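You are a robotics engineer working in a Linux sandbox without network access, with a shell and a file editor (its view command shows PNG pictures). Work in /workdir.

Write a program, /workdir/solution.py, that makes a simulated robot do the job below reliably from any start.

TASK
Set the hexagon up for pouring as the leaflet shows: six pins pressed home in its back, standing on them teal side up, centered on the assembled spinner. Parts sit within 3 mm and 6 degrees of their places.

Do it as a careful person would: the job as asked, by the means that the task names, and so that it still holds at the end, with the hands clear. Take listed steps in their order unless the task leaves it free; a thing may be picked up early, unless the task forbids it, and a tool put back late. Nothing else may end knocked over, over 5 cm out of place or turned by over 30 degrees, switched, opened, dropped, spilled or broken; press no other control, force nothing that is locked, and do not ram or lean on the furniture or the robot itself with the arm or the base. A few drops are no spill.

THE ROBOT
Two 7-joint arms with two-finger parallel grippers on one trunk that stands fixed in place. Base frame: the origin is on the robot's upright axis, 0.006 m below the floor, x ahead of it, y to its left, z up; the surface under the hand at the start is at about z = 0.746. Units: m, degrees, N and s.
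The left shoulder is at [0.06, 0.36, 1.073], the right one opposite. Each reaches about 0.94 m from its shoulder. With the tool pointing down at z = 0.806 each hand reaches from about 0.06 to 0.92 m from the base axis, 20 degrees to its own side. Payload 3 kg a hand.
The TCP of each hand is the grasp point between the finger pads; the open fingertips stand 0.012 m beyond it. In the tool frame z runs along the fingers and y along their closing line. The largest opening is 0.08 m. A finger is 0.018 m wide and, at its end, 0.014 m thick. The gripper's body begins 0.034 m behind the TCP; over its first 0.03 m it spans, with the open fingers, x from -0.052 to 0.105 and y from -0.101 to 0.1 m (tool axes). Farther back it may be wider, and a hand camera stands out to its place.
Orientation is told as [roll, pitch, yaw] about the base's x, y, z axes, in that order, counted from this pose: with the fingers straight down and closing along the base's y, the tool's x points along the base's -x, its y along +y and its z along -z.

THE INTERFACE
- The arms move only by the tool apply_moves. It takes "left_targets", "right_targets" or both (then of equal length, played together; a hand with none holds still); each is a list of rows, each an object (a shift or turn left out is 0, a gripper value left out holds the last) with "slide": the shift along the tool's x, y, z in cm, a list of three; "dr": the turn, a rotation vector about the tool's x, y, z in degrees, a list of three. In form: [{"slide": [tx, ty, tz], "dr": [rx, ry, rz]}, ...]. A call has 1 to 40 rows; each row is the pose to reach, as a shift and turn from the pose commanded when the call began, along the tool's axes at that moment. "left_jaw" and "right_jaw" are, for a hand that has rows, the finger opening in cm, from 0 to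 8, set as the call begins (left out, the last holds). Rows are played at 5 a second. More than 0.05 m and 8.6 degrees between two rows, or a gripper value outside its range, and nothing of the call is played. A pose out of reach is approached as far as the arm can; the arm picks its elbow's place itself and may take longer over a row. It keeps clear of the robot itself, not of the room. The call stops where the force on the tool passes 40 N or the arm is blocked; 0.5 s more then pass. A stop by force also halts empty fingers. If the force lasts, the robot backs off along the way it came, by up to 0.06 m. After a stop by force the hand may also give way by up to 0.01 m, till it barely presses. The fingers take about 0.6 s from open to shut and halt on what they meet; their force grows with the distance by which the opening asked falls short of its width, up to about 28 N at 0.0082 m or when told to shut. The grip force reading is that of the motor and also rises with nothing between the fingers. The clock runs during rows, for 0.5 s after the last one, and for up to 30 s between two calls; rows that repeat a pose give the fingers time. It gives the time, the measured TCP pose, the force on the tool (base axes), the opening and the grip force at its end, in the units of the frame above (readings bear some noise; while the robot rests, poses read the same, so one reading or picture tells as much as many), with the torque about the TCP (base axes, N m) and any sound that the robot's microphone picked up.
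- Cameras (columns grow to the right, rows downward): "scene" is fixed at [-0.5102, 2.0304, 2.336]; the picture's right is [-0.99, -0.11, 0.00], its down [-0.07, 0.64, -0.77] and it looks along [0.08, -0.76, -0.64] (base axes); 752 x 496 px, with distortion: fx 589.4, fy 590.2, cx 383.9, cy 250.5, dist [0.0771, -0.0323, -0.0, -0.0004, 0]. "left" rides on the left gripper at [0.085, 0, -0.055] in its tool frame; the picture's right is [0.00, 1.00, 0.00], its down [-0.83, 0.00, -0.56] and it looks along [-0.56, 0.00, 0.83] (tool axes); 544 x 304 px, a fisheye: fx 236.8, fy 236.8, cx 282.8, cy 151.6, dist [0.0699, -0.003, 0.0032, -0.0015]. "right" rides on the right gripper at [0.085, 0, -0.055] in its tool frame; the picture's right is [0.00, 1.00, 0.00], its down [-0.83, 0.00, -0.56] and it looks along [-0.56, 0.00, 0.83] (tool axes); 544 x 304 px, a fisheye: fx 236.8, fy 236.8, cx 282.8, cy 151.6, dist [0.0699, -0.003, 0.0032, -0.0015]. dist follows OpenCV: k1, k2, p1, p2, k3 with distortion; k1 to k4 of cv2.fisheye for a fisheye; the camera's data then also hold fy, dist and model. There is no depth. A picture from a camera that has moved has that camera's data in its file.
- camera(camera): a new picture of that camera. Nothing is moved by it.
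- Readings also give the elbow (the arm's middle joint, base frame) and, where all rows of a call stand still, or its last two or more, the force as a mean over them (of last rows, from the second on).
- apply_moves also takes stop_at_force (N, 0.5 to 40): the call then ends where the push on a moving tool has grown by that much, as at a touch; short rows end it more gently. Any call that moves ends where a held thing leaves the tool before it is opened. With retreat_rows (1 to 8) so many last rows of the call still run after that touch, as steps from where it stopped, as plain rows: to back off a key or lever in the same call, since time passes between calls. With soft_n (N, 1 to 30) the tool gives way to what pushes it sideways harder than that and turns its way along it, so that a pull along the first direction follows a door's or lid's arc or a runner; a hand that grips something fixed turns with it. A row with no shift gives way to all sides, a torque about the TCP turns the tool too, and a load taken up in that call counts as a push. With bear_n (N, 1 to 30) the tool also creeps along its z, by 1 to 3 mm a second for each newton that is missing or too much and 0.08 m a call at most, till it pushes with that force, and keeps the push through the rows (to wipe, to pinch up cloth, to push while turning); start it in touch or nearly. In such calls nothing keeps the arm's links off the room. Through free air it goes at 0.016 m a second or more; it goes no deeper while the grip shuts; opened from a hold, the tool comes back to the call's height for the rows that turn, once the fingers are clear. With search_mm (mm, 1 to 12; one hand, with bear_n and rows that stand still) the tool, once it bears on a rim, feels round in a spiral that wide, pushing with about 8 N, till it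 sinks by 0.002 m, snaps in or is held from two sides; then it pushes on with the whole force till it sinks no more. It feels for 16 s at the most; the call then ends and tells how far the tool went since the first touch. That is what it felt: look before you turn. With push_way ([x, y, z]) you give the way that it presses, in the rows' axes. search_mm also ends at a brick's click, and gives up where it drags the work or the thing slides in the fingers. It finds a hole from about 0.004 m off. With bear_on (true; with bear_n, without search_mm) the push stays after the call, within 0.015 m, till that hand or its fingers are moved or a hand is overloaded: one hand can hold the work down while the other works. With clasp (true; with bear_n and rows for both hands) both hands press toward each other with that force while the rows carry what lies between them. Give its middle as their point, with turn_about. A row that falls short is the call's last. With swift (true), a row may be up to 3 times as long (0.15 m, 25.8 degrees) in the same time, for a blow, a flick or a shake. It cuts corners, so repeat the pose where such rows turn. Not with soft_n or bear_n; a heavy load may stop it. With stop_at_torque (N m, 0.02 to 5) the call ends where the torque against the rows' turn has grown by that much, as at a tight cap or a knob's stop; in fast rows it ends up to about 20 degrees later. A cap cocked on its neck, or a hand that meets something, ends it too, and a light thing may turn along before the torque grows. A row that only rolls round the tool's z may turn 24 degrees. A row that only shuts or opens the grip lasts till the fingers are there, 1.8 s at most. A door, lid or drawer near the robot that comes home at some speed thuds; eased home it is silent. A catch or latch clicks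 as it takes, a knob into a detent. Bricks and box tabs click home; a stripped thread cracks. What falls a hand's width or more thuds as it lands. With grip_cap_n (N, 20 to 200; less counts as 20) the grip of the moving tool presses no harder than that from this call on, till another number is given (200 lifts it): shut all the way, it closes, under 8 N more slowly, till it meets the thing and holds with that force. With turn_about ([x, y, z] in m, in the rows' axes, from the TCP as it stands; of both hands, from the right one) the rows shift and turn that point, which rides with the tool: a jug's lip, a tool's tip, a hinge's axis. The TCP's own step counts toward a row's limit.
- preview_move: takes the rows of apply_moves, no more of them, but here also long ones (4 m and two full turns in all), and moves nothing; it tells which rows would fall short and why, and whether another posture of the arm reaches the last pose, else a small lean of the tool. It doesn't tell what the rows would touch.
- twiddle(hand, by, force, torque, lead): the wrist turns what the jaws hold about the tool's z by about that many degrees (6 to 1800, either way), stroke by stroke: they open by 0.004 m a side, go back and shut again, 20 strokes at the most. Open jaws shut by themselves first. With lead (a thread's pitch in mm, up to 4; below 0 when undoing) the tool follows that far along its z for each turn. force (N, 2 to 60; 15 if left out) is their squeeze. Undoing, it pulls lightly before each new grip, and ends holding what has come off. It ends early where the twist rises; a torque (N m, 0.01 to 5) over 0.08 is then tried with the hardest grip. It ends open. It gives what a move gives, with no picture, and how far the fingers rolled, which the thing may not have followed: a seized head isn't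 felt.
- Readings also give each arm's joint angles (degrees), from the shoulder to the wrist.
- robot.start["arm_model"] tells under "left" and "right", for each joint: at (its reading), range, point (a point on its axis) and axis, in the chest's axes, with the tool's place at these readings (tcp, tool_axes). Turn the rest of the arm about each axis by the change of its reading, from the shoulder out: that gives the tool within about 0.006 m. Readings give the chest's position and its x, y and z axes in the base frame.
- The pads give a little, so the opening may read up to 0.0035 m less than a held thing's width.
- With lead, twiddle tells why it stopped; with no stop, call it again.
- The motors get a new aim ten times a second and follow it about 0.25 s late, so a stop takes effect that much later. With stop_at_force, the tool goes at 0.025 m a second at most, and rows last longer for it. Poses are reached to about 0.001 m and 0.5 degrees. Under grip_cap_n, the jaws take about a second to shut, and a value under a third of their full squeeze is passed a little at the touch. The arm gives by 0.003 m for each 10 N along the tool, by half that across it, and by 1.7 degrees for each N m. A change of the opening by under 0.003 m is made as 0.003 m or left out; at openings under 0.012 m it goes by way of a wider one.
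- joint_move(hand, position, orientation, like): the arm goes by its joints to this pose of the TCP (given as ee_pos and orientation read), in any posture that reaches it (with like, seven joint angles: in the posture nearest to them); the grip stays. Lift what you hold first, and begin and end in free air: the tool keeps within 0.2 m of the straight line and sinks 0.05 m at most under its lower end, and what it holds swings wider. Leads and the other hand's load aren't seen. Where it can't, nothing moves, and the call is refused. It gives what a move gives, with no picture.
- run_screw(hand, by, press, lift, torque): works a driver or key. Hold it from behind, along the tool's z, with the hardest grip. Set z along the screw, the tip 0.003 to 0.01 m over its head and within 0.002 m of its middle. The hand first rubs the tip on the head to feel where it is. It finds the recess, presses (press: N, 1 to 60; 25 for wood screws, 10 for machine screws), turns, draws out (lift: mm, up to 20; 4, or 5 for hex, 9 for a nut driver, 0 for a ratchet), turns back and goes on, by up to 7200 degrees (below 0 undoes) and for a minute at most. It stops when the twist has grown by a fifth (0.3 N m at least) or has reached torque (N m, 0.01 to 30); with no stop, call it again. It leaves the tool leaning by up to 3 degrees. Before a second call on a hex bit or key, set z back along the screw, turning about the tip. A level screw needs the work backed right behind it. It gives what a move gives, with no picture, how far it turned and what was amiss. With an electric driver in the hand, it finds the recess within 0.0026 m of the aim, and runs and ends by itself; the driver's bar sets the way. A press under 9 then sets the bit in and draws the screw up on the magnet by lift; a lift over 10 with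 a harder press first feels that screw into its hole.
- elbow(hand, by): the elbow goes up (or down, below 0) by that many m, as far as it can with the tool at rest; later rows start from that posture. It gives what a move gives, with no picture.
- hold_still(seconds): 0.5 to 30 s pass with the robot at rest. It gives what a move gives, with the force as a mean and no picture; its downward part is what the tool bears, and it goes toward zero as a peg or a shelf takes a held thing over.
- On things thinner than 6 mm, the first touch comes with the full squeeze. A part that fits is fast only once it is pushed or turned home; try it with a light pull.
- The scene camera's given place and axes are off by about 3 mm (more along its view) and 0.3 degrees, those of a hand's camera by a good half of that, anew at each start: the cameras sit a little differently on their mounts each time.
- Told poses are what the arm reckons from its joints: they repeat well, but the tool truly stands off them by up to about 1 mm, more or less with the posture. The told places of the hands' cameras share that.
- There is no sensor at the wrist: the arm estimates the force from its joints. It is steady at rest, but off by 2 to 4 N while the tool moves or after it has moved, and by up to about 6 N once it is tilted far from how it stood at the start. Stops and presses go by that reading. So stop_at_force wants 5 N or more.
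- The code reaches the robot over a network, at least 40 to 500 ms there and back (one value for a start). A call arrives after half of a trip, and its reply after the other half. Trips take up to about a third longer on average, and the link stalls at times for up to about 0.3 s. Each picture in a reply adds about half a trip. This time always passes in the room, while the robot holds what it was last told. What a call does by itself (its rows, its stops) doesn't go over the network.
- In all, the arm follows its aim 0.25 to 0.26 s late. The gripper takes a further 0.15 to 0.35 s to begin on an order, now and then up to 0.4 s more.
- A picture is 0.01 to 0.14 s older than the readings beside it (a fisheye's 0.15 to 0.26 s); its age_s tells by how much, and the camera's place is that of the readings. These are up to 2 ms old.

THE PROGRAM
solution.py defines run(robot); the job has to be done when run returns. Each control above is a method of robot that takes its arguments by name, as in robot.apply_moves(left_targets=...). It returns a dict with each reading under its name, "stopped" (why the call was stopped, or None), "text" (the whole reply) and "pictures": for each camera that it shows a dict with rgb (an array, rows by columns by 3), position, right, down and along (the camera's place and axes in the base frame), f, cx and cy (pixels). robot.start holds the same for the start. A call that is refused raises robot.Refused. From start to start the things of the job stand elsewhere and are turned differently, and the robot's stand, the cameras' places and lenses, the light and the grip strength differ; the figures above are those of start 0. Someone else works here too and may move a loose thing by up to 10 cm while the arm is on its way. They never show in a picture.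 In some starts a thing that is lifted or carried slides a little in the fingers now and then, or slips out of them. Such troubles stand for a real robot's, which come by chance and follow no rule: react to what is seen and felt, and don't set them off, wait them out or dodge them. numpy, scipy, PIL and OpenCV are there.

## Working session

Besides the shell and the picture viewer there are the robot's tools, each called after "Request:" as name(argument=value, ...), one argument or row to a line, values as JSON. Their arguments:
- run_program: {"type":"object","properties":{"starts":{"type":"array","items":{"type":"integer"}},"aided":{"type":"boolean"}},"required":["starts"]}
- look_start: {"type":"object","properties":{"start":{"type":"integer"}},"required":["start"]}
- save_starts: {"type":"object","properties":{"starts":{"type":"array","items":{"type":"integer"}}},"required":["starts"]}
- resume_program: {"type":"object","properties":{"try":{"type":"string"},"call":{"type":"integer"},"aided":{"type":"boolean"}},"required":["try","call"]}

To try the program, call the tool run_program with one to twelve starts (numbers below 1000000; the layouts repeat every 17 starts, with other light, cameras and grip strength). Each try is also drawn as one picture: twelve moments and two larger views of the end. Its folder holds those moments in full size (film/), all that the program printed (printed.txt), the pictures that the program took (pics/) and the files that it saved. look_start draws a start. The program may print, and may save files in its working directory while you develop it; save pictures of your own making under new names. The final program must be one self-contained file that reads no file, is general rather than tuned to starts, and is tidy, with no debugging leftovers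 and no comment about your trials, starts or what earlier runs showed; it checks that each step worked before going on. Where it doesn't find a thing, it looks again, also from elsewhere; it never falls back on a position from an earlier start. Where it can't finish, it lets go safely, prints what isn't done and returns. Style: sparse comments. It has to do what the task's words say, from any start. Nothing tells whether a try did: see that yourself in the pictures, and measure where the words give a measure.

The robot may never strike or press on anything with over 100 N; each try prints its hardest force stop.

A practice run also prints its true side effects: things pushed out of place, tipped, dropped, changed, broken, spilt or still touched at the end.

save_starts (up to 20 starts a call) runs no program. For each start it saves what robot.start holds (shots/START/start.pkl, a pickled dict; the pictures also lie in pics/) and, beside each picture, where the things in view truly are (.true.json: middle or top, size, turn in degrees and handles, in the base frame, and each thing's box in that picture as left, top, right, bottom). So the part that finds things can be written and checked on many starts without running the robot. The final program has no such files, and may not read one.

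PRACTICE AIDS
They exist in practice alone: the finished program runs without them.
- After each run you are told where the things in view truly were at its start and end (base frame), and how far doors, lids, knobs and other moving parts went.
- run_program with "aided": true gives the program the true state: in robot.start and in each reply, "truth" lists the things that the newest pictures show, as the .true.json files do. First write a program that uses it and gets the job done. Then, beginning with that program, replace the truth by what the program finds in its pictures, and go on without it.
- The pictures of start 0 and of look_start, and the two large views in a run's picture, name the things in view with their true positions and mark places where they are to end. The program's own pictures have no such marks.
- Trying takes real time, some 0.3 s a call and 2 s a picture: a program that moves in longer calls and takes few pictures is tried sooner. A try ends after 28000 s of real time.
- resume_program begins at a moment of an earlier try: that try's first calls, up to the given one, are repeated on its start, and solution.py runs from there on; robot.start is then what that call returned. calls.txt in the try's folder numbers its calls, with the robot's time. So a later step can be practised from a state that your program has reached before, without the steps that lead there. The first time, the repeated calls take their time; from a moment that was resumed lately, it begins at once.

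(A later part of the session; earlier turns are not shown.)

```bash
cd /workdir && cat src/d_pins.py src/e_bench.py
```

```text
# ---------------------------------------------------------------- finding pins

HEAD, NEEDLE, PIN_R = 16.0, 8.0, 7.0
PIN_PROFILE = [(0.2, 5.8), (1.2, 6.1), (3.2, 6.1), (4.4, 4.0), (11.7, 4.0), (14.9, 6.4), (15.8, 6.4)]


def distance_table(profile):
    """Signed distance to the head's surface, over the length from its top (-20 to 36) and the radius."""
    grid = np.stack(np.meshgrid(np.arange(-20, 36, 0.1), np.arange(0, 30, 0.1)), -1)
    points = np.array([(0, 0)] + profile + [(profile[-1][0], 0)], float)
    gap = np.inf
        t = np.clip((grid - a) @ (b - a) / norm(b - a) ** 2, 0, 1)
        gap = np.minimum(gap, np.linalg.norm(grid - a - t[..., None] * (b - a), axis=-1))
    inside = grid[..., 1] < np.interp(grid[..., 0], *np.array(profile).T, left=0, right=0)
    return np.where(inside, -gap, gap).astype(np.float32)


PIN_TABLE = distance_table(PIN_PROFILE)


class Pin:
    """c is the middle of the head and n points along the needle; miss is None until it is measured."""

    def __init__(self, c, n, scale, miss=0.0):
        self.c, self.n, self.scale, self.miss = np.asarray(c, float), unit(n), scale, miss

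    def at(self, mm):
        """The point on the axis so far from the head's top."""
        return self.c + self.n * (mm - HEAD / 2) * MM * self.scale

    def extremes(self):
        """Points round both flanges, and the needle's tip."""
        rim = heading(np.arange(0, 360, 30)) @ axes(self.n, vec(0.6, 0.8, 0.1)).T * PIN_R * MM * self.scale
        return np.vstack([self.at(0) + rim, self.at(HEAD) + rim, self.at(HEAD + NEEDLE)])

    def outline(self):
        """Upright cylinders that hold the pin: middle, radius in mm and top."""
        if self.miss is None:
            return [(self.c, 20, self.c[2] + 0.012)]
        top = self.extremes()[:, 2].max()
        return [(self.at(4), 8, top), (self.at(12), 8, top), (self.at(21), 3, top)]

    def silhouette(self, origin, rays, soft, bloat=0.0):
        w = (origin + rays * (rays @ (self.c - origin))[:, None] - self.c) / (MM * self.scale)
        t = np.arange(-10.5, 10.6, 0.7)
        a = (w @ self.n)[:, None] + (rays @ self.n)[:, None] * t
        r = np.sqrt(np.maximum((w * w).sum(1)[:, None] + t * t - a * a, 0))
        gap = sample(PIN_TABLE, np.stack([a + HEAD / 2 + 20, r], -1) * 10).min(1)
        return 0.5 - 0.5 * np.tanh((gap - bloat) / soft)


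def red_above_ground(view, size):
    """How much redder a picture is than the ground around things of up to size pixels."""
    disc = cv2.getStructuringElement(cv2.MORPH_ELLIPSE, (int(size) | 1,) * 2)
    return view.red - cv2.morphologyEx(cv2.blur(view.red, (3, 3)), cv2.MORPH_OPEN, disc)


def red_spots(view, z):
    """Rays to the pin-sized red spots of a picture, for pins at about the height z."""
    lift = red_above_ground(view, np.clip(22 * MM * view.f[0] / (view.p[2] - z), 11, 51))
    count, labels, stats, middles = cv2.connectedComponentsWithStats(((lift > 0.22) & ~view.blind).astype(np.uint8))
    spots = []
    for i in range(1, count):
        place = view.on_plane(middles[i], z)
        area = stats[i, 4] * (norm(place - view.p) / view.f[0] / MM) ** 2
        if 50 < area < 900 and stats[i, 4] > 8 and view.sees(middles[i], 4) and norm(place - view.p) < 0.7 \
                and lift[labels == i].max() > 0.33 and np.median(view.rgb[labels == i, 0]) > 25:
            spots.append(place)
    return spots


class Patch:
    """The part of a picture around a pin, as rays and how red each is from 0 to 1."""

    def __init__(self, view, c, radius=15 * MM):
        pixel = norm(c - view.p) / view.f[0]
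        reach = int(radius / pixel)
        uv = np.mgrid[-reach:reach + 1, -reach:reach + 1].reshape(2, -1).T
        uv = uv[(np.linalg.norm(uv, axis=1) <= reach) & (uv.sum(1) % 2 == 0)] + np.round(view.project(c)).astype(int)
        self.uv = uv[view.sees(uv, 0)]
        red = view.red[self.uv[:, 1], self.uv[:, 0]] if len(self.uv) > 50 else np.zeros(len(self.uv))
        self.shows_pin = len(red) > 50 and np.percentile(red, 95) - np.percentile(red, 35) > 0.3
        if self.shows_pin:
            middle = (np.percentile(red, 95) + np.percentile(red, 35)) / 2
            ground, pin = np.percentile(red[red < middle], 70), np.percentile(red[red > middle], 35)
            # A shiny face is pale, but still rosier than wood or grey.
            rosy = view.rosy[self.uv[:, 1], self.uv[:, 0]]
            rosy = (rosy - max(np.percentile(rosy[red <= ground], 80), -0.05) - 0.12) / 0.12
            self.share = np.clip(np.maximum((red - ground) / (pin - ground), rosy), 0, 1)
        self.origin, self.rays, self.soft = view.p, view.rays(self.uv), 1.1 * pixel / MM

    def middle(self):
        return unit(self.share ** 2 @ self.rays)

    def errors(self, pin, bloat=0.0):
        return pin.silhouette(self.origin, self.rays, self.soft, bloat) - self.share


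def refine_pin(patches, pin, sigma, rounds=8):
    """Fits a pin to its red silhouettes; sigma holds the doubts in its place (x, y, z) and in its direction."""
    side = unit(np.cross(pin.n, UP + vec(1e-3, 2e-3, 0)))
    sigma = np.r_[sigma, 0.2]

    def varied(y):
        x = y * sigma
        return Pin(pin.c + x[:3], pin.n + x[3] * side + x[4] * np.cross(side, pin.n), pin.scale), x[5]

    def errors(y):
        return np.concatenate([p.errors(*varied(y)) for p in patches])

    y = np.zeros(6)
    steps = vec(0.1 * MM, 0.1 * MM, 0.1 * MM, 0.015, 0.015, 0.1) / sigma
    for _ in range(rounds):
        r = errors(y)
        J = np.column_stack([(errors(y + d) - r) / d.sum() for d in np.diag(steps)])
        w = 6 / (1 + (r / 0.5) ** 2)
        dy = np.linalg.solve(J.T @ (J * w[:, None]) + np.eye(6), J.T @ (w * r) + y)
        y -= dy
        if np.abs(dy / steps).max() < 0.3:
            break
    best = varied(y)[0]
    best.miss = float((errors(y) ** 2).sum() / sum(p.share.sum() for p in patches))
    return best


def needle_shows(views, pin):
    """How much less red it is where the needle would be than beside it."""
    total = 0.0
    for view in views:
        along = np.array([pin.at(a) for a in np.arange(HEAD + 1, HEAD + NEEDLE - 1.5, 0.5)])
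        side = unit(np.cross(pin.n, pin.c - view.p)) * 2 * MM
        red = sample(view.red, view.project(np.stack([along, along + side, along - side])))
        total += np.clip(np.minimum(red[1], red[2]) - red[0], -0.1, 0.3).mean()
    return total / len(views)


def crossing(origins, rays, near, weight=0.02):
    """The point nearest to some lines, drawn a little toward near."""
    across = [np.eye(3) - np.outer(d, d) for d in rays]
    return np.linalg.solve(sum(across) + weight ** 2 * np.eye(3),
                           sum(A @ o for A, o in zip(across, origins)) + weight ** 2 * near)


def find_pin(views, near, scale):
    """The pin near a point, however it lies, from pictures taken from different places."""
    c = near
    for radius in (20 * MM, 15 * MM, 15 * MM):
        patches = [Patch(v, c, radius) for v in views]
        if not all(p.shows_pin for p in patches):
            return None
        c = crossing([p.origin for p in patches], [p.middle() for p in patches], c)
    ways = [UP, -UP] + [heading(a) + UP * rise for rise in (0, 0.8, -0.8) for a in range(0, 360, 40 if rise else 20)]
    ways.sort(key=lambda n: sum((p.errors(Pin(c, n, scale)) ** 2).sum() for p in patches))
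    sigma = [3 * MM] * 3 + [0.5] * 2
    fits = [refine_pin(patches, Pin(c, n, scale), sigma, 5) for n in ways[:3]]
    best = min(fits, key=lambda pin: pin.miss)
    fits = [refine_pin(patches, Pin(best.c, sign * best.n, scale), sigma) for sign in (1, -1)]
    return min(fits, key=lambda pin: pin.miss - 0.3 * needle_shows(views, pin))


# ---------------------------------------------------------------- the bench

PARK = {h: (vec(0.4, 0.56 * SIDE[h], 1.05), down(0)) for h in HANDS}
TIERS = {"platter": [(PLATTER_R, PLATTER_RIM)],
         "foot": [(FOOT_R + 1, 6), (48, 12), (20, 17), (7, SPINDLE_TOP - FOOT_RIM)],
         "disc": [(DISC_R + 1, 0), (KNOB_R + 1, KNOB)]}
BAR_WAYS = heading(30 + 60 * np.arange(6))
HOLE_PLACES = HOLES * heading(60 * np.arange(6))


def hand_points(opening):
    """Points on the hand, in the tool's frame, each with the room in mm that it wants beside it."""
    half = opening / MM / 2
    fingers = [(x, side * (half + y * thick), z, 0) for side in (-1, 1) for z, thick in ((12, 14), (-3, 15), (-18, 21))
               for x in (-9, -3, 3, 9) for y in (0, 0.5, 1)]
    body = [(x, y, z, 10) for x in (-18, 18) for y in np.linspace(-95, 95, 10) for z in (-34, -90)]
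    rest = [(x, y, z, 15) for x, z in ((-48, -44), (-48, -82), (55, -45), (92, -47), (95, -75)) for y in (-20, 20)]
    wrist = [(55 * x, 55 * y, z, 15) for x, y, _ in heading(np.arange(0, 360, 60)) for z in (-130, -220)]
    points = np.array(fingers + body + rest + wrist)
    return points[:, :3] * MM, points[:, 3]


class Bench:
    """What is known of the work, and safe ways to move and look over it."""

    def __init__(self, robot):
        self.rig = Rig(robot)
        self.parts, self.pins, self.filled = {}, [], [False] * 6
        self.top, self.scale = 0.748, 1.0
        self.held, self.widths = {h: None for h in HANDS}, {h: 0.0 for h in HANDS}
        self.surveys = 0

    # -- room to move

    def solids(self, P, skip=()):
        """For each thing, in mm: how far the points are beside it, and how far over its top."""
        board = self.parts["board"].local(P)
        u, v, h = np.moveaxis(board, -1, 0)
        yield -1e3 + 0 * h, h + BOARD_THICK
        yield (np.abs(board) - BOARD_HALF)[..., :2].max(-1), h
        yield (np.abs(board - RACK_AT) - RACK_HALF)[..., :2].max(-1), h - RACK_AT[2]
        yield np.hypot(u - PEG_AT[0], v - PEG_AT[1]) - 8, h - PEG_AT[2]
        yield np.maximum(LEAFLET_FROM + 0.3 * h - v, np.abs(u) - 300), h - 280
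        yield np.maximum(u - CLOTH_FROM + 0.5 * h, -40 - v), h - 125
        for name in set(self.parts) - {"board", *skip}:
            q = self.parts[name].local(P)
            if name == "hexagon":
                out = (q @ BAR_WAYS.T).max(-1)
                yield np.maximum(out - APOTHEM, RECESS - out), q[..., 2]
                yield out - APOTHEM, q[..., 2] + RECESS_DEEP
                for hole in HOLE_PLACES[self.filled]:
                    yield np.linalg.norm((q - hole)[..., :2], axis=-1) - PIN_R, q[..., 2] - HEAD
            if name == "face":
                yield (q @ BAR_WAYS.T).max(-1) - APOTHEM, q[..., 2]
            for r, top in TIERS.get(name, ()):
                yield np.hypot(q[..., 0], q[..., 1]) - r, q[..., 2] - top
        for pin in () if "pins" in skip else self.pins:
            if pin not in skip:
                for c, r, top in pin.outline():
                    yield np.linalg.norm((P - c)[..., :2], axis=-1) / MM - r, (P[..., 2] - top) / MM

    def clearance(self, P, room=0, skip=()):
        """The least gap in mm between a set of points and the things; a gap in height counts threefold."""
        return np.min([np.maximum(beside - room, 3 * over).min(-1) for beside, over in self.solids(P, skip)], 0)

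    def hand_clearance(self, poses, opening, skip=()):
        points, room = hand_points(opening)
        return self.clearance(np.array([p + points @ R.T for p, R in poses]), room, skip)

    def ground(self, p):
        """The height of what a thing at p would lie on."""
        gaps = [over for beside, over in self.solids(p, ["pins"]) if beside < 0 < over]
        return p[2] - min(gaps, default=0) * MM * self.scale

    def open_spot(self):
        """A place on the board that is far from all things and that both hands reach well."""
        places = self.parts["board"].at(np.mgrid[-300:301:15, -120:121:15, 1:2].reshape(3, -1).T)
        room = np.min([np.where(over < 0, beside, 60) for beside, over in self.solids(places)], 0)
        stretch = np.max([np.linalg.norm((places - SHOULDER[h])[:, :2], axis=1) for h in HANDS], 0) / MM
        inward = (BOARD_HALF - np.abs(self.parts["board"].local(places)))[:, 1]
        score = np.minimum(room, inward - 15).clip(None, 55) - 0.02 * stretch - (stretch - 720).clip(0)
        return at_height(places[score.argmax()], self.top)

    # -- moving

    def follow(self, hand, path, jaw=None):
        stopped = self.rig.play({hand: path}, {hand: jaw})
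        if stopped:
            raise Trouble(f"the {hand} hand was stopped: {stopped}")

    def go(self, hand, poses, jaw=None, step=0.04, rest=1, about=ORIGIN, within=2.5 * MM):
        """Moves through poses; if the last is not met within so much, once more from where the hand reads."""
        for _ in range(2):
            path = self.rig.route(hand, poses, step, about)
            self.follow(hand, path + path[-1:] * rest, jaw)
            p, R = self.rig.pose(hand)
            if max(norm(p - path[-1][0]), angle_between(R, path[-1][1]) * MM) < within:
                return
            self.rig.aim[hand], poses, step, within = (p, R), poses[-1:], 0.005, np.inf

    def step_by(self, hand, d, **options):
        p, R = self.rig.aim[hand]
        self.go(hand, [(p + d, R)], **options)

    def go_exactly(self, hand, p, R, **options):
        self.go(hand, [(p, R)], within=0.4 * MM, **options)

    def fly(self, hand, p, R, jaw=None, under=0.015, rest=1):
        """Goes to a pose by the lowest clear way; the load may reach so far under the hand."""
        p0, R0 = self.rig.aim[hand]
        for height in (0, 0.07, 0.11, 0.16, 0.22):
            z = self.top + height
            rise, over = (at_height(p0, max(p0[2], z)), R0), (at_height(p, max(p[2], z)), R)
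            way = [(q - UP * under, Q) for q, Q in self.rig.line(hand, *over, 0.025, rise)]
            if self.hand_clearance(way, max(self.rig.opening(hand), jaw or 0)).min() > 20:
                break
        self.go(hand, [rise] * bool(z > p0[2]) + [over] + [(p, R)] * bool(z > p[2]), jaw, rest=rest)

    def park(self, hand):
        p, R = self.rig.aim[hand]
        stopped = None
        if norm(p - PARK[hand][0]) > 0.02:
            stopped = self.rig.play({hand: self.rig.route(hand, [(at_height(p, max(p[2], self.top + 0.19)), R), PARK[hand]])})
        if (stopped or self.rig.wound_up(hand)) and self.rig.pose(hand)[0][2] > self.top + 0.18:
            self.rig.unwind(hand, PARK[hand][0])
        if norm(self.rig.pose(hand)[0] - PARK[hand][0]) > 0.03:
            raise Trouble(f"the {hand} hand can't get out of the way")

    def work_with(self, hand):
        self.park(other(hand))

    def lower(self, hand, p, force=8):
        """Goes gently to p or until the hand touches something; returns how far short it ended."""
        self.rig.move(hand, p, step=0.005, stop_at_force=force)
        return norm(self.rig.pose(hand)[0] - p)

    def ease(self, hand):
        """Takes the push off a hand without moving it."""
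        self.rig.move(hand, *self.rig.pose(hand), step=0.005)

    def best_pose(self, hand, poses, opening, skip=(), costs=0.0, enough=4.5):
        """Of poses to work in, the one in reach with the most room less its cost: (pose, score)."""
        room = self.hand_clearance(poses, opening, skip)
        fit = [gap > 1.2 and in_reach(hand, p, R) and in_reach(hand, p + 0.05 * UP, R) for gap, (p, R) in zip(room, poses)]
        score = np.where(fit, np.minimum(room, enough) - costs, -np.inf)
        return (poses[score.argmax()] if any(fit) else None), score.max()

    def pick(self, hand, pose, opening, widths, depth=0.016, name=None, squeeze=0.0):
        """Comes down on a thing and shuts the jaws, which have to end between two widths."""
        p, R = pose
        before = p - depth * R[:, 2]
        self.work_with(hand)
        self.fly(hand, before + 0.02 * UP, R, opening, under=0.005, rest=2 * bool(name))
        if name:
            seen = self.parts[name].fitted([self.rig.look(hand)], (6, 4, 3, 2))
            log("last look", name, np.round((seen.p - self.parts[name].p) / MM, 1), round(seen.share, 2))
            if seen.share < 0.5 or apart(seen.p, self.parts[name].p) > 2.5 * MM:
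                raise Trouble(f"the {name} has moved")
        self.go_exactly(hand, before, R, step=0.012)
        if self.lower(hand, p) > 3 * MM:
            raise Trouble("something is in the way of the fingers")
        if not widths[0] <= self.shut(hand, lambda: self.put_down(hand, pose), squeeze) <= widths[1]:
            raise Trouble("the fingers did not get a proper hold")

    def shut(self, hand, put_back, squeeze=0.0):
        """Grips; put_back is the way to be rid of the load should something go wrong."""
        self.held[hand], self.widths[hand] = put_back, self.rig.grip(hand, squeeze)
        log("gripped", hand, self.widths[hand])
        return self.widths[hand]

    def holds(self, hand):
        return self.held[hand] is not None and self.rig.opening(hand) > 0.7 * self.widths[hand] - 0.6 * MM

    def release(self, hand, opening):
        self.ease(hand)
        self.rig.grip(hand, opening, rows=4)
        self.held[hand] = None

    def put_down(self, hand, pose, under=0.03):
        p, R = pose
        if apart(self.rig.aim[hand][0], p) > 0.004:
            self.fly(hand, p + UP * 0.02, R, under=under, rest=0)
        self.lower(hand, p, force=6)
        self.release(hand, min(0.08, max(0.012, self.rig.opening(hand) + 0.018)))
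        self.step_by(hand, UP * 0.04, step=0.02, rest=0)

    def let_go(self, hand):
        self.ease(hand)
        if self.holds(hand):
            self.held[hand]()
        self.held[hand] = None
        if norm(self.rig.aim[hand][0] - PARK[hand][0]) > 0.02:
            self.step_by(hand, -0.04 * self.rig.aim[hand][1][:, 2], step=0.02, rest=0)
        self.park(hand)

    def clear_hands(self):
        """Puts back what the hands hold, and takes them out of the way."""
        busy = sorted(HANDS, key=self.holds)
        for hand in busy * 3:
            if hand in busy:
                with suppress(Trouble, self.rig.robot.Refused):
                    self.let_go(hand)
                    busy = [h for h in busy if h != hand]

    # -- looking

    def look_from(self, hand, p, R, jaw=0.08):
        """Takes a picture from a pose, or from one nearer to the shoulder if that is out of reach or too tight."""
        self.work_with(hand)
        jaw = None if self.held[hand] else jaw
        for _ in range(30):
            if in_reach(hand, p, R) and self.hand_clearance([(p, R)], 0.08)[0] > 20:
                break
            if abs(wrist_turn(hand, p, R)) > 150:
                R = turn(UP, -10 * np.sign(wrist_turn(hand, p, R))) @ R
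            else:
                p = p + 0.012 * unit(at_height(SHOULDER[hand] - p, 0)) + 0.005 * UP
        self.fly(hand, p, R, jaw, under=0, rest=2)
        return self.rig.look(hand)

    def look_at(self, hand, c, distance=0.22, turns=(35, -35), slant=14):
        azimuth = bearing(c - SHOULDER[hand])
        return [self.look_from(hand, *eye(c, distance, azimuth + a * SIDE[hand], slant)) for a in turns]

    def overview(self):
        """Pictures of the whole table from both hands, from a little elsewhere each time."""
        shift = vec(0.04, 0.05, 0) * (0, 1, -1)[self.surveys % 3]
        self.surveys += 1
        views = []
        for x, slant in ((0.42, 0), (0.66, 8)):
            poses = {h: eye(vec(x, 0.3 * SIDE[h], self.top) + shift, 0.42, 0, slant) for h in HANDS}
            paths = {h: self.rig.line(h, *poses[h]) + [poses[h]] * 2 for h in HANDS}
            if self.rig.play(paths, {h: None if self.held[h] else 0.08 for h in HANDS}):
                raise Trouble("the hands were stopped on their way to look")
            views += [self.rig.look(h) for h in HANDS]
        return views

    def search(self, name, views, taken=(), **doubts):
        shape = SHAPES[name]
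        guess = Plan(views, self.top + shape.level * MM * self.scale).search(shape, self.scale, taken)
        part = guess.fitted(views, **doubts)
        return part if guess.share > 0.4 and part.share > 0.4 else None

    def find_parts(self, views, rise):
        taken = []
        for name, r in (("board", 0), ("platter", 0.11), ("hexagon", 0.1), ("disc", 0.07), ("foot", 0.07)):
            part = self.search(name, views, taken=taken, rise=rise)
            if part is None:
                raise Trouble(f"the {name} is not to be seen")
            self.parts[name] = part
            taken.append((part.p, r))

    def survey(self):
        """Finds the kit, its size and the board's height, and how the cameras sit."""
        for hand in HANDS:
            self.step_by(hand, UP * max(0.0, 0.98 - self.rig.aim[hand][0][2]), rest=0)
        views = self.overview()
        plans = [Plan(views, z) for z in (0.752, 0.761, 0.77, 0.779)]
        guesses = [plan.search(SHAPES["platter"], k) for plan in plans for k in (0.93, 0.97, 1.01, 1.05)]
        platter = max(guesses, key=lambda part: part.share).fitted(views, (5, 4, 3, 2, 2), rise=10, scale=0.05)
        self.top, self.scale = platter.at([0, 0, -PLATTER_FLOOR])[2], platter.scale
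        self.find_parts(views, rise=2)
        found = []
        for hand, name in (("left", "platter"), ("right", "hexagon")):
            for _ in range(3):
                c = self.parts[name].p
                close = self.look_at(hand, c, 0.22, (80, 0, -80, -160), 24)
                part = self.search(name, close, rise=3) or self.parts[name]
                self.rig.mount[hand], part = calibrate(close, part)
                if part.share > 0.6 and apart(part.p, c) < 0.05:
                    break
                self.parts[name] = part
            else:
                raise Trouble(f"the {name} can't be measured")
            found.append((part.at([0, 0, -part.shape.level])[2], part.scale))
        self.top, self.scale = np.mean(found, 0)
        for view in views:
            view.remount(self.rig.mount[view.hand])
        self.find_parts(views, rise=0.01)
        self.note_spots(views + close)

    def hunt(self, name, views):
        """Looks for a part that has gone from its place and may lie higher, lower or aslant."""
        known = self.parts[name]
        taken = [(part.p, 0.04) for key, part in self.parts.items() if key in ("foot", "disc") and key != name
                 and name in ("foot", "disc") and apart(part.p, known.p) > 0.03]
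        level = known.shape.level * MM * self.scale
        heights = {round(z, 2): z for z in (self.top + level + vec(-0.012, 0, 0.015, 0.03)).tolist() + [known.p[2]]}
        guess = max((Plan(views, z).search(known.shape, self.scale, taken) for z in heights.values()), key=lambda g: g.share)
        best = guess.fitted(views)
        for S in [np.eye(3)] + [turn(heading(a), lean) for lean in (10, 22) for a in range(0, 360, 45)]:
            if best.share > 0.8:
                break
            fit = guess.turned(S, guess.p).fitted(views, (12, 9, 6, 4, 3, 2), rise=12, tilt=8)
            best = fit if fit.share > best.share + 0.08 else best
        log("hunt", name, round(guess.share, 2), round(best.share, 2), best.p, round(tilt_of(best.R[:, 2]), 1))
        return best if best.share > 0.4 else None

    def refind(self, name, hand, slant=14, **doubts):
        """Measures a part from close by; looks farther if it is not where it was."""
        known = self.parts[name]
        for attempt in range(4):
            views = self.look_at(hand, known.p, turns=(35, -35) if attempt < 2 else (70, 0, -70), slant=slant)
            part = known.fitted(views, **doubts)
            log("refind", name, np.round((part.p - known.p) / MM, 1), round(tilt_of(part.R[:, 2]), 1), round(part.share, 2))
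            found = None if part.share > 0.65 else self.hunt(name, views)
            if found and apart(found.p, known.p) < 0.03:
                part = found.fitted(views, **doubts)
            if part.share > 0.65:
                self.parts[name] = part
                return part, views
            if attempt or not found:
                self.park(hand)
                found = self.hunt(name, self.overview()) or found
            known = found or known
            if tilt_of(known.R[:, 2]) > 2 or abs(known.p[2] - self.parts[name].p[2]) > 2 * MM:
                doubts = dict(rise=5, tilt=4)
            self.parts[name] = known
        raise Trouble(f"the {name} can't be found")

    def note_spots(self, views, reach=np.inf, near=ORIGIN):
        """Lists red spots that no known pin accounts for as pins to be looked at."""
        board, panel = self.parts["board"], self.parts["hexagon"]
        for view in sorted(views, key=lambda v: v.p[2]):
            known = [pin.c for pin in self.pins] + list(panel.at(HOLE_PLACES[self.filled] + UP * HEAD / 2))
            for c in red_spots(view, self.top + 0.009):
                u, v, _ = board.local(c)
                ray = unit(c - view.p)
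                new = all(norm(np.cross(k - view.p, ray)) > 0.016 for k in known)
                if new and abs(u) < 560 and -290 < v < 215 and apart(c, near) < reach:
                    self.pins.append(Pin(c, UP, self.scale, miss=None))
```

```bash
cd /workdir && cat src/f_pins.py
```

```text
# ---------------------------------------------------------------- getting the pins

TIPS = 12 * MM
GRIP_DEPTH = 14.5


def yaws_of(hand, p, step=30):
    """Turns about the upright, from the middle of the wrist's range outward."""
    offsets = np.array(sorted(range(-150, 151, step), key=abs))
    return bearing(p - SHOULDER[hand]) - 45 * SIDE[hand] + offsets, np.abs(offsets)


def pin_views(bench, hand, c):
    """Two close pictures of a pin, from where nothing hides it."""
    def eyes(yaw):
        p, R = eye(c, 0.13, yaw, 12)
        return [(p + d * R[:, 1], R) for d in (0.04, -0.04)]

    def openness(yaw):
        sight = [c + t * (p + R @ CAMERA_AT - c) for p, R in eyes(yaw) for t in np.arange(0.06, 0.5, 0.04)]
        return min(bench.clearance(np.array(sight), 0, ["pins"]), 8)

    yaws = bearing(c - SHOULDER[hand]) + SIDE[hand] * vec(0, -45, 45, -90, 90, -135)
    return [bench.look_from(hand, *pose, jaw=0.05) for pose in eyes(max(yaws, key=openness))]


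def over_rack(bench, c, margin=5):
    off = np.abs(bench.parts["board"].local(c) - RACK_AT)
    return off[0] < RACK_HALF[0] and off[1] < margin


def hole_under(bench, c):
    gaps = np.linalg.norm((bench.parts["hexagon"].local(c) - HOLE_PLACES)[:, :2], axis=1)
    return gaps.argmin() if gaps.min() < 5 else None


def as_it_rests(bench, pin):
    """Rounds a measured pin to the way that pins stand or lie, where it is close to that."""
    mm, ground = MM * pin.scale, bench.ground(pin.c)
    c, n = pin.c + 0.8 * MM * UP, pin.n
    if tilt_of(n) < 30 and (over_rack(bench, c) or hole_under(bench, c) is not None):
        n = -n * np.sign(n[2])
    if tilt_of(n) < 12 and abs(c[2] - ground - 8 * mm) < 3 * mm:
        c, n = at_height(c, ground + 8 * mm), UP * np.sign(n[2])
    elif tilt_of(n) > 81 and abs(c[2] - ground - 6.8 * mm) < 2.4 * mm:
        c, n = at_height(c, ground + 6.8 * mm), at_height(n, 0)
    return Pin(c, n, pin.scale, pin.miss)


def examine(bench, hand, near):
    """Measures the pins round a place; returns the one at that place, if there is one."""
    views = pin_views(bench, hand, near)
    bench.pins = [pin for pin in bench.pins if apart(pin.c, near) > 0.055]
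    bench.note_spots(views, 0.15, near)
    spots = sorted((pin for pin in bench.pins if apart(pin.c, near) <= 0.055), key=lambda pin: apart(pin.c, near))
    bench.pins = [pin for pin in bench.pins if pin not in spots]
    for spot in spots or [Pin(near, UP, bench.scale)]:
        pin = find_pin(views, spot.c, bench.scale)
        if pin is None or pin.miss > 0.3 or abs(pin.c[2] - bench.top - 0.025) > 0.04:
            if apart(spot.c, near) > 0.02:
                bench.pins.append(spot)
            continue
        pin, hole = as_it_rests(bench, pin), hole_under(bench, pin.c)
        if hole is not None and pin.n[2] < -0.9:
            bench.filled[hole] = True
        elif all(norm(pin.c - known.c) > 0.008 for known in bench.pins):
            bench.pins.append(pin)
    close = [pin for pin in bench.pins if pin.miss is not None and apart(pin.c, near) < 0.035]
    return min(close, key=lambda pin: apart(pin.c, near), default=None)


def in_tool(pin, pose):
    """The pin in the frame of a tool whose jaws have shut on it."""
    p, R = pose
    flat = vec(1, 0, 1)
    return Pin((pin.c - p) @ R * flat, pin.n @ R * flat, pin.scale)


def in_room(pin, pose):
    p, R = pose
    return Pin(p + R @ pin.c, R @ pin.n, pin.scale)


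def needle_grip(bench, pin):
    """Where the left hand can pinch the needle of a pin that lies or stands on its head."""
    if pin.n[2] > 0.9:
        yaws, costs = yaws_of("left", pin.c)
        poses = [(pin.at(HEAD + 1) + TIPS * UP, down(yaw)) for yaw in yaws]
        return bench.best_pose("left", poses, 0.012, [pin], 0.003 * costs)[0]
    if abs(pin.n[2]) > 0.2:
        return None
    R = axes(-UP, pin.n)
    p = at_height(pin.at(HEAD) + 10.5 * MM * R[:, 0], pin.at(HEAD + 4)[2] - 6.8 * MM * pin.scale + TIPS + 1.6 * MM)
    return bench.best_pose("left", [(p, R)], 0.012, [pin])[0]


def body_grip(bench, hand, pin):
    """The best way to take a pin by its head or its two ends: (pose, opening), or None."""
    z = max(bench.ground(pin.c) + 1.6 * MM, pin.c[2] - 5.2 * MM) + TIPS
    shifts = vec(0, 3, -3, 6, -6)
    grips = []
    for yaw in bearing(pin.n) + np.arange(0, 360, 15):
        R = down(yaw)
        across = (pin.extremes() - pin.c) @ R[:, 1]
        opening, middle = np.ptp(across) + 5 * MM, pin.c + R[:, 1] * (across.max() + across.min()) / 2
        along = abs(pin.n @ R[:, 1])
        cost = 3 * along * abs(pin.n @ R[:, 0]) + 0.5 * along + 0.15 * np.abs(shifts)
        poses = [(at_height(middle + d * MM * R[:, 0], z), R) for d in shifts]
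        pose, score = bench.best_pose(hand, poses, opening, [pin], cost + 0.002 * abs(wrist_turn(hand, pin.c, R)))
        grips += [(score, pose, opening)] * (pose is not None)
    return max(grips, key=lambda grip: grip[0])[1:] if grips else None


def lay_out(bench, hand, pin, grip):
    """Carries a pin to an open place and lays it so that the left hand can get at its needle."""
    (p, R), opening = grip
    bench.pick(hand, (p, R), opening, (0.005, 0.028))
    bench.pins.remove(pin)
    spot = bench.open_spot()
    rise = max(bench.top + 0.8 * MM - pin.extremes()[:, 2].min(), bench.top + 1.6 * MM + TIPS - p[2])
    spins = [turn(UP, a) for a in range(0, 360, 15)]
    poses = [(at_height(spot, pin.c[2] + rise) + S @ (p - pin.c), S @ R) for S in spins]
    costs = [0.02 * max(60.0, abs(wrist_turn("left", spot, down(bearing(-S @ pin.n))))) + 0.003 * angle_between(S, spins[0])
             for S in spins]
    pose = bench.best_pose(hand, poses, opening, costs=np.array(costs))[0]
    if pose is None:
        raise Trouble("there is no room to lay a pin")
    bench.pins.insert(0, Pin(spot + 0.007 * UP, UP, bench.scale, miss=None))
    bench.step_by(hand, 0.03 * UP, step=0.015, rest=0)
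    bench.put_down(hand, pose, under=0.01)


def hand_over(bench, held):
    """The right hand takes the head of the pin that the left one holds by its needle."""
    rig = bench.rig
    lean = (90 + np.degrees(np.arctan2(-held.n[2], held.n[0]))) / 2
    giving, R = rpy(0, -lean, -90), rpy(0, -lean, 90)
    spot = bench.open_spot()
    for height in np.arange(0.06, 0.2, 0.01):
        c = spot + height * UP
        poses = [(c - giving @ held.c, giving)] + [(c + R @ vec(0, y, -0.04), R) for y in (0.035, -0.035)]
        if bench.hand_clearance(poses + [(c, R)], 0.06).min() > 45:
            break
    bench.fly("left", *poses[0], rest=2)
    pin = in_room(held, rig.pose("left"))
    bench.fly("right", c - 0.13 * R[:, 2], R, 0.06, rest=0)
    views = []
    for pose in poses[1:]:
        bench.go("right", [pose], rest=2)
        views.append(rig.look("right"))
    for _ in range(2):
        patches = [Patch(view, pin.c) for view in views]
        if not all(patch.shows_pin for patch in patches):
            raise Trouble("the pin is not in the left hand")
        pin = refine_pin(patches, pin, [3 * MM] * 3 + [0.1] * 2)
    log("handover", np.round((pin.c - c) @ R / MM, 1), np.round(pin.n @ R, 2), round(pin.miss, 2))
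    if pin.miss > 0.4 or norm(pin.c - c) > 0.01 or pin.n @ R[:, 2] < 0.9:
        raise Trouble("the pin sits badly in the left hand")
    if pin.n @ R[:, 2] < np.cos(np.radians(7)):
        R = axes(pin.n, R[:, 0])
    p = pin.c + R[:, 2] * ((GRIP_DEPTH - HEAD / 2) * MM * pin.scale - TIPS)
    bench.go_exactly("right", p - 0.022 * R[:, 2], R, jaw=0.024, rest=2)
    bench.step_by("right", 0.022 * R[:, 2], step=0.006)
    back = spot + UP * 0.024, down(yaws_of("right", spot)[0][0])
    if not 0.008 < bench.shut("right", lambda: bench.put_down("right", back)) < 0.016:
        bench.release("right", 0.024)
        raise Trouble("the right hand missed the pin's head")
    bench.release("left", 0.012)
    bench.step_by("left", 0.01 * R[:, 2] - 0.06 * giving[:, 2], step=0.025, rest=0)
    bench.park("left")
    return in_tool(Pin(pin.c, R[:, 2], pin.scale), (p, R))


def fetch_pin(bench):
    """Works on the next loose pin; returns how it sits in the right hand once it is there, needle outward."""
    near = bench.pins[0].c
    left_reaches = in_reach("left", near + 0.014 * UP, down(yaws_of("left", near)[0][0]))
    hands = ["left", "right"] if left_reaches and not over_rack(bench, near, 10) else ["right", "left"]
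    for hand in hands[:1 + left_reaches]:
        pin = examine(bench, hand, near)
        log("examined", hand, near, None if pin is None else (pin.c, pin.n, round(pin.miss, 2)))
        if pin is None:
            return None
        near = pin.c
        if pin.n[2] < -0.9:
            yaws, costs = yaws_of("right", near)
            poses = [(pin.at(GRIP_DEPTH) - TIPS * pin.n, axes(pin.n, -heading(yaw))) for yaw in yaws]
            pose = bench.best_pose("right", [(p + MM * UP, R) for p, R in poses], 0.022, [pin], 0.003 * costs)[0]
            if hand == "right" and pose:
                bench.pick(hand, pose, 0.022, (0.008, 0.016), depth=0.02)
                bench.pins.remove(pin)
                bench.step_by(hand, -0.03 * pin.n, step=0.01, rest=0)
                return in_tool(pin, pose)
            continue
        pose = needle_grip(bench, pin)
        if pose and hand == "left":
            bench.pick(hand, pose, 0.012, (-0.004, 0.003))
            bench.pins.remove(pin)
            bench.step_by(hand, 0.03 * UP, step=0.015, rest=0)
            return hand_over(bench, in_tool(pin, pose))
        grip = None if pose else body_grip(bench, hand, pin)
        if grip:
            return lay_out(bench, hand, pin, grip)
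    bench.pins.remove(pin)
    bench.pins.append(pin)
    return None


def look_for_pins(bench):
    """Looks over the board and the table round it from close above."""
    board, shift = bench.parts["board"], 35.0 * (0, 1, -1)[bench.surveys % 3]
    bench.surveys += 1
    for u, v in ((360, -130), (360, 80), (130, 80), (130, -130), (-100, -130), (-100, 80), (-330, -40)):
        c = board.at([u + shift, v, 0])
        hand = min(HANDS, key=lambda h: apart(c, SHOULDER[h]))
        bench.note_spots(bench.look_at(hand, c, 0.26, (shift,), 8))
        if len(bench.pins) > bench.filled.count(False):
            break


# ---------------------------------------------------------------- setting the pins

def pressing_pose(bench, hole):
    yaws, costs = yaws_of("right", hole)
    poses = [(hole + UP * (TIPS + 2 * MM), down(yaw)) for yaw in yaws]
    return bench.best_pose("right", poses, 0.022, ["hexagon", "pins"], 0.02 * costs, enough=15)[0]


def usable_holes(bench, panel):
    """The holes that have the board under them and that the right hand gets at."""
    holes = panel.at(HOLE_PLACES)
    inside = (BOARD_HALF - np.abs(bench.parts["board"].local(holes)))[:, :2].min(1)
    return [i for i in range(6) if inside[i] > 5 and pressing_pose(bench, holes[i]) is not None]


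def bar_grips(panel):
    """Poses that pinch one of the frame's bars from above."""
    return [(panel.at(way * (APOTHEM + RECESS) / 2 - 8.5 * UP) + TIPS * panel.R[:, 2],
             axes(-panel.R[:, 2], panel.R @ np.cross(way, side * UP))) for way in BAR_WAYS for side in (1, -1)]


def pin_grips(panel):
    """Poses that take the hexagon by a seated pin. A pinch on its soft frame would squeeze the pins out."""
    return [(panel.at(hole + (HEAD - GRIP_DEPTH) * UP) + TIPS * panel.R[:, 2], panel.R @ axes(-UP, np.cross(hole, side * UP)))
            for hole in HOLE_PLACES for side in (1, -1)]


BY_BAR = dict(opening=0.038, widths=(0.01, 0.029), squeeze=0.011)
BY_PIN = dict(opening=0.024, widths=(0.008, 0.016), depth=0.02)


def shift_hexagon(bench):
    """Moves the hexagon to where all its holes are usable, if there is such a place; tells whether it did."""
    grips_of, hold = (pin_grips, BY_PIN) if any(bench.filled) else (bar_grips, BY_BAR)
    offered = np.repeat(bench.filled, 2) | (hold is BY_BAR)
    panel, board, foot = (bench.parts[name] for name in ("hexagon", "board", "foot"))
    outline = np.vstack([polygon(hexagon(a), 6, 0)[0] for a in (APOTHEM, 60, 35, 12)]) - (THICK - 3) * UP
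    places = board.at(np.mgrid[-340:341:10, -80:81:10, THICK:THICK + 1].reshape(3, -1).T)
    options = []
    for spin in (0, 15, -15, 30):
        R = turn(UP, bearing(panel.R[:, 0]) + spin)
        holes = places[:, None] + HOLE_PLACES @ R.T * MM * bench.scale
        good = (BOARD_HALF - np.abs(board.local(holes)))[..., :2].min((1, 2)) > 10
        good &= np.linalg.norm((holes - SHOULDER["right"])[..., :2], axis=2).max(1) < 0.76
        for c in places[good]:
            crowding = max(0.0, 0.225 - apart(c, foot.p))
            options.append((apart(c, panel.p) + 3 * crowding + 3e-4 * abs(spin), Part(panel.shape, c, R, bench.scale)))
    for _, goal in sorted(options, key=lambda option: option[0]):
        if bench.clearance(goal.at(outline), 0, ["hexagon"]) < 6 or len(usable_holes(bench, goal)) < 6:
            continue
        grips = [(start, end) for start, end, there in zip(grips_of(panel), grips_of(goal), offered) if there]
        scores = [min(bench.best_pose("right", [pose], hold["opening"], ["hexagon"], enough=10)[1] for pose in pair)
                  - 0.005 * abs(wrist_turn("right", *pair[0])) for pair in grips]
        if max(scores) > 0:
            start, end = grips[int(np.argmax(scores))]
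            bench.pick("right", start, name="hexagon", **hold)
            bench.go("right", [(start[0] + 0.05 * UP, start[1]), (end[0] + 0.05 * UP, end[1]), (end[0] + 0.012 * UP, end[1])],
                     step=0.015)
            bench.parts["hexagon"] = goal
            bench.put_down("right", end)
            return True
    return False


def standing_pins(views, panel):
    """For each hole, the pin that the pictures show in it, or None."""
    pins = []
    for hole in HOLE_PLACES:
        pin = Pin(panel.at(hole + UP * HEAD / 2), -panel.R[:, 2], panel.scale)
        patches = [patch for patch in (Patch(view, pin.c) for view in views) if patch.shows_pin]
        pin = refine_pin(patches, pin, [1.5 * MM] * 3 + [0.1] * 2) if len(patches) > 1 else None
        if pin: log("  hole", np.round(panel.local(pin.c) - hole, 1), round(tilt_of(pin.n), 1), round(pin.miss, 2))
        upright = pin and pin.miss < 0.5 and tilt_of(pin.n) < 25 and apart(panel.local(pin.c), hole) < 4
        pins.append(pin if upright else None)
    return pins


def check_hexagon(bench):
    panel, views = bench.refind("hexagon", "right")
    pins = standing_pins(views, panel)
    bench.filled = [pin is not None for pin in pins]
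    return pins


def push(bench, p):
    """Presses the right hand down toward p, harder step by step, until a pin snaps in or the push is firm."""
    rig = bench.rig
    for depth in np.arange(0, 14, 1.5) * MM:
        stopped = rig.move("right", p - depth * UP, step=0.002)
        proud = rig.pose("right")[0][2] - p[2]
        if stopped or rig.heard("snap") or rig.force("right")[2] > 29 or proud + depth > 12.5 * MM:
            break
    log("   push", round(depth / MM, 1), round(proud / MM, 1), rig.force("right"), rig.heard("snap"))
    return proud


def insert(bench, held):
    rig = bench.rig
    for _ in range(4):
        panel = bench.parts["hexagon"]
        empty = [i for i in usable_holes(bench, panel) if not bench.filled[i]]
        if not empty:
            raise Trouble("no empty hole can be got at")
        hole = panel.at(HOLE_PLACES[empty[0]])
        R = pressing_pose(bench, hole)[1] @ axes(held.n, vec(1, 0, 0)).T
        bench.fly("right", hole - R @ held.at(HEAD + NEEDLE) + 0.02 * UP, R, under=0.015, rest=2)
        view = rig.look("right")
        expected = in_room(held, view.tool)
        patch = Patch(view, expected.c, 20 * MM)
        if not patch.shows_pin or rig.opening("right") < 0.007:
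            raise Trouble("the pin is not in the right hand")
        pin, seen = refine_pin([patch], expected, [1.5 * MM] * 3 + [0.2] * 2), panel.fitted([view], (4, 3, 2, 2))
        log("hover", np.round((pin.c - expected.c) @ R / MM, 1), np.round(pin.n @ R, 2), round(pin.miss, 2), "hex", np.round((seen.at(HOLE_PLACES[empty[0]]) - hole) / MM, 1), round(seen.share, 2))
        if seen.share < 0.55 or apart(seen.p, panel.p) > 0.008:
            check_hexagon(bench)
            continue
        if norm(pin.c - expected.c) > 2.5 * MM or pin.n @ expected.n < np.cos(np.radians(10)):
            held = in_tool(pin, view.tool)
            continue
        bench.parts["hexagon"], hole = seen, seen.at(HOLE_PLACES[empty[0]])
        hover = hole - R @ held.at(HEAD + NEEDLE) + 0.003 * UP
        home = hover - (3 + NEEDLE * bench.scale) * MM * UP
        bench.go_exactly("right", hover, R, step=0.008)
        short = bench.lower("right", home + 3 * MM * UP)
        log("short", round(short / MM, 1), rig.force("right"))
        if short < 7 * MM and push(bench, home) < 5 * MM:
            bench.release("right", 0.024)
            bench.step_by("right", 0.03 * UP, step=0.015, rest=0)
            bench.filled[empty[0]] = True
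            return
        bench.go("right", [(hover + 0.017 * UP, R)], step=0.008)
        check_hexagon(bench)
    raise Trouble("the pin did not go into its hole")


def press_home(bench, holes):
    """Presses on the pins' heads with shut fingertips."""
    for i in holes:
        head = bench.parts["hexagon"].at(HOLE_PLACES[i] + HEAD * UP)
        pose = pressing_pose(bench, head - HEAD * MM * UP)
        if pose is None:
            raise Trouble("a pin can't be got at to press it")
        bench.fly("right", head + (TIPS + 0.02) * UP, pose[1], jaw=0, under=0, rest=0)
        bench.go_exactly("right", head + (TIPS + 0.007) * UP, pose[1], step=0.01)
        bench.lower("right", head + (TIPS - 0.004) * UP)
        log("touch", i, round((bench.rig.pose("right")[0][2] - TIPS - head[2]) / MM, 1), bench.rig.force("right"))
        proud = push(bench, head + (TIPS - 0.004) * UP)
        log("pressed", i, round(proud / MM, 1), bench.rig.force("right"), "snap" in bench.rig.reply["text"])
        bench.go("right", [(head + (TIPS + 0.02) * UP, pose[1])], step=0.012, rest=0)


def set_pins(bench):
    check_hexagon(bench)
    for _ in range(30):
        unsure = range(6) if bench.rig.snaps < 6 else ()
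        wanted = {i for i in range(6) if not bench.filled[i]} or set(unsure)
        if wanted - set(usable_holes(bench, bench.parts["hexagon"])) and shift_hexagon(bench):
            check_hexagon(bench)
        elif all(bench.filled):
            if unsure:
                check_hexagon(bench)
                press_home(bench, [i for i in usable_holes(bench, bench.parts["hexagon"]) if bench.filled[i]])
            if all(check_hexagon(bench)):
                bench.pins, bench.rig.snaps = [], 6
                return
        elif not bench.pins:
            look_for_pins(bench)
        else:
            held = fetch_pin(bench)
            if held:
                insert(bench, held)
    raise Trouble("not all six pins are home")
```

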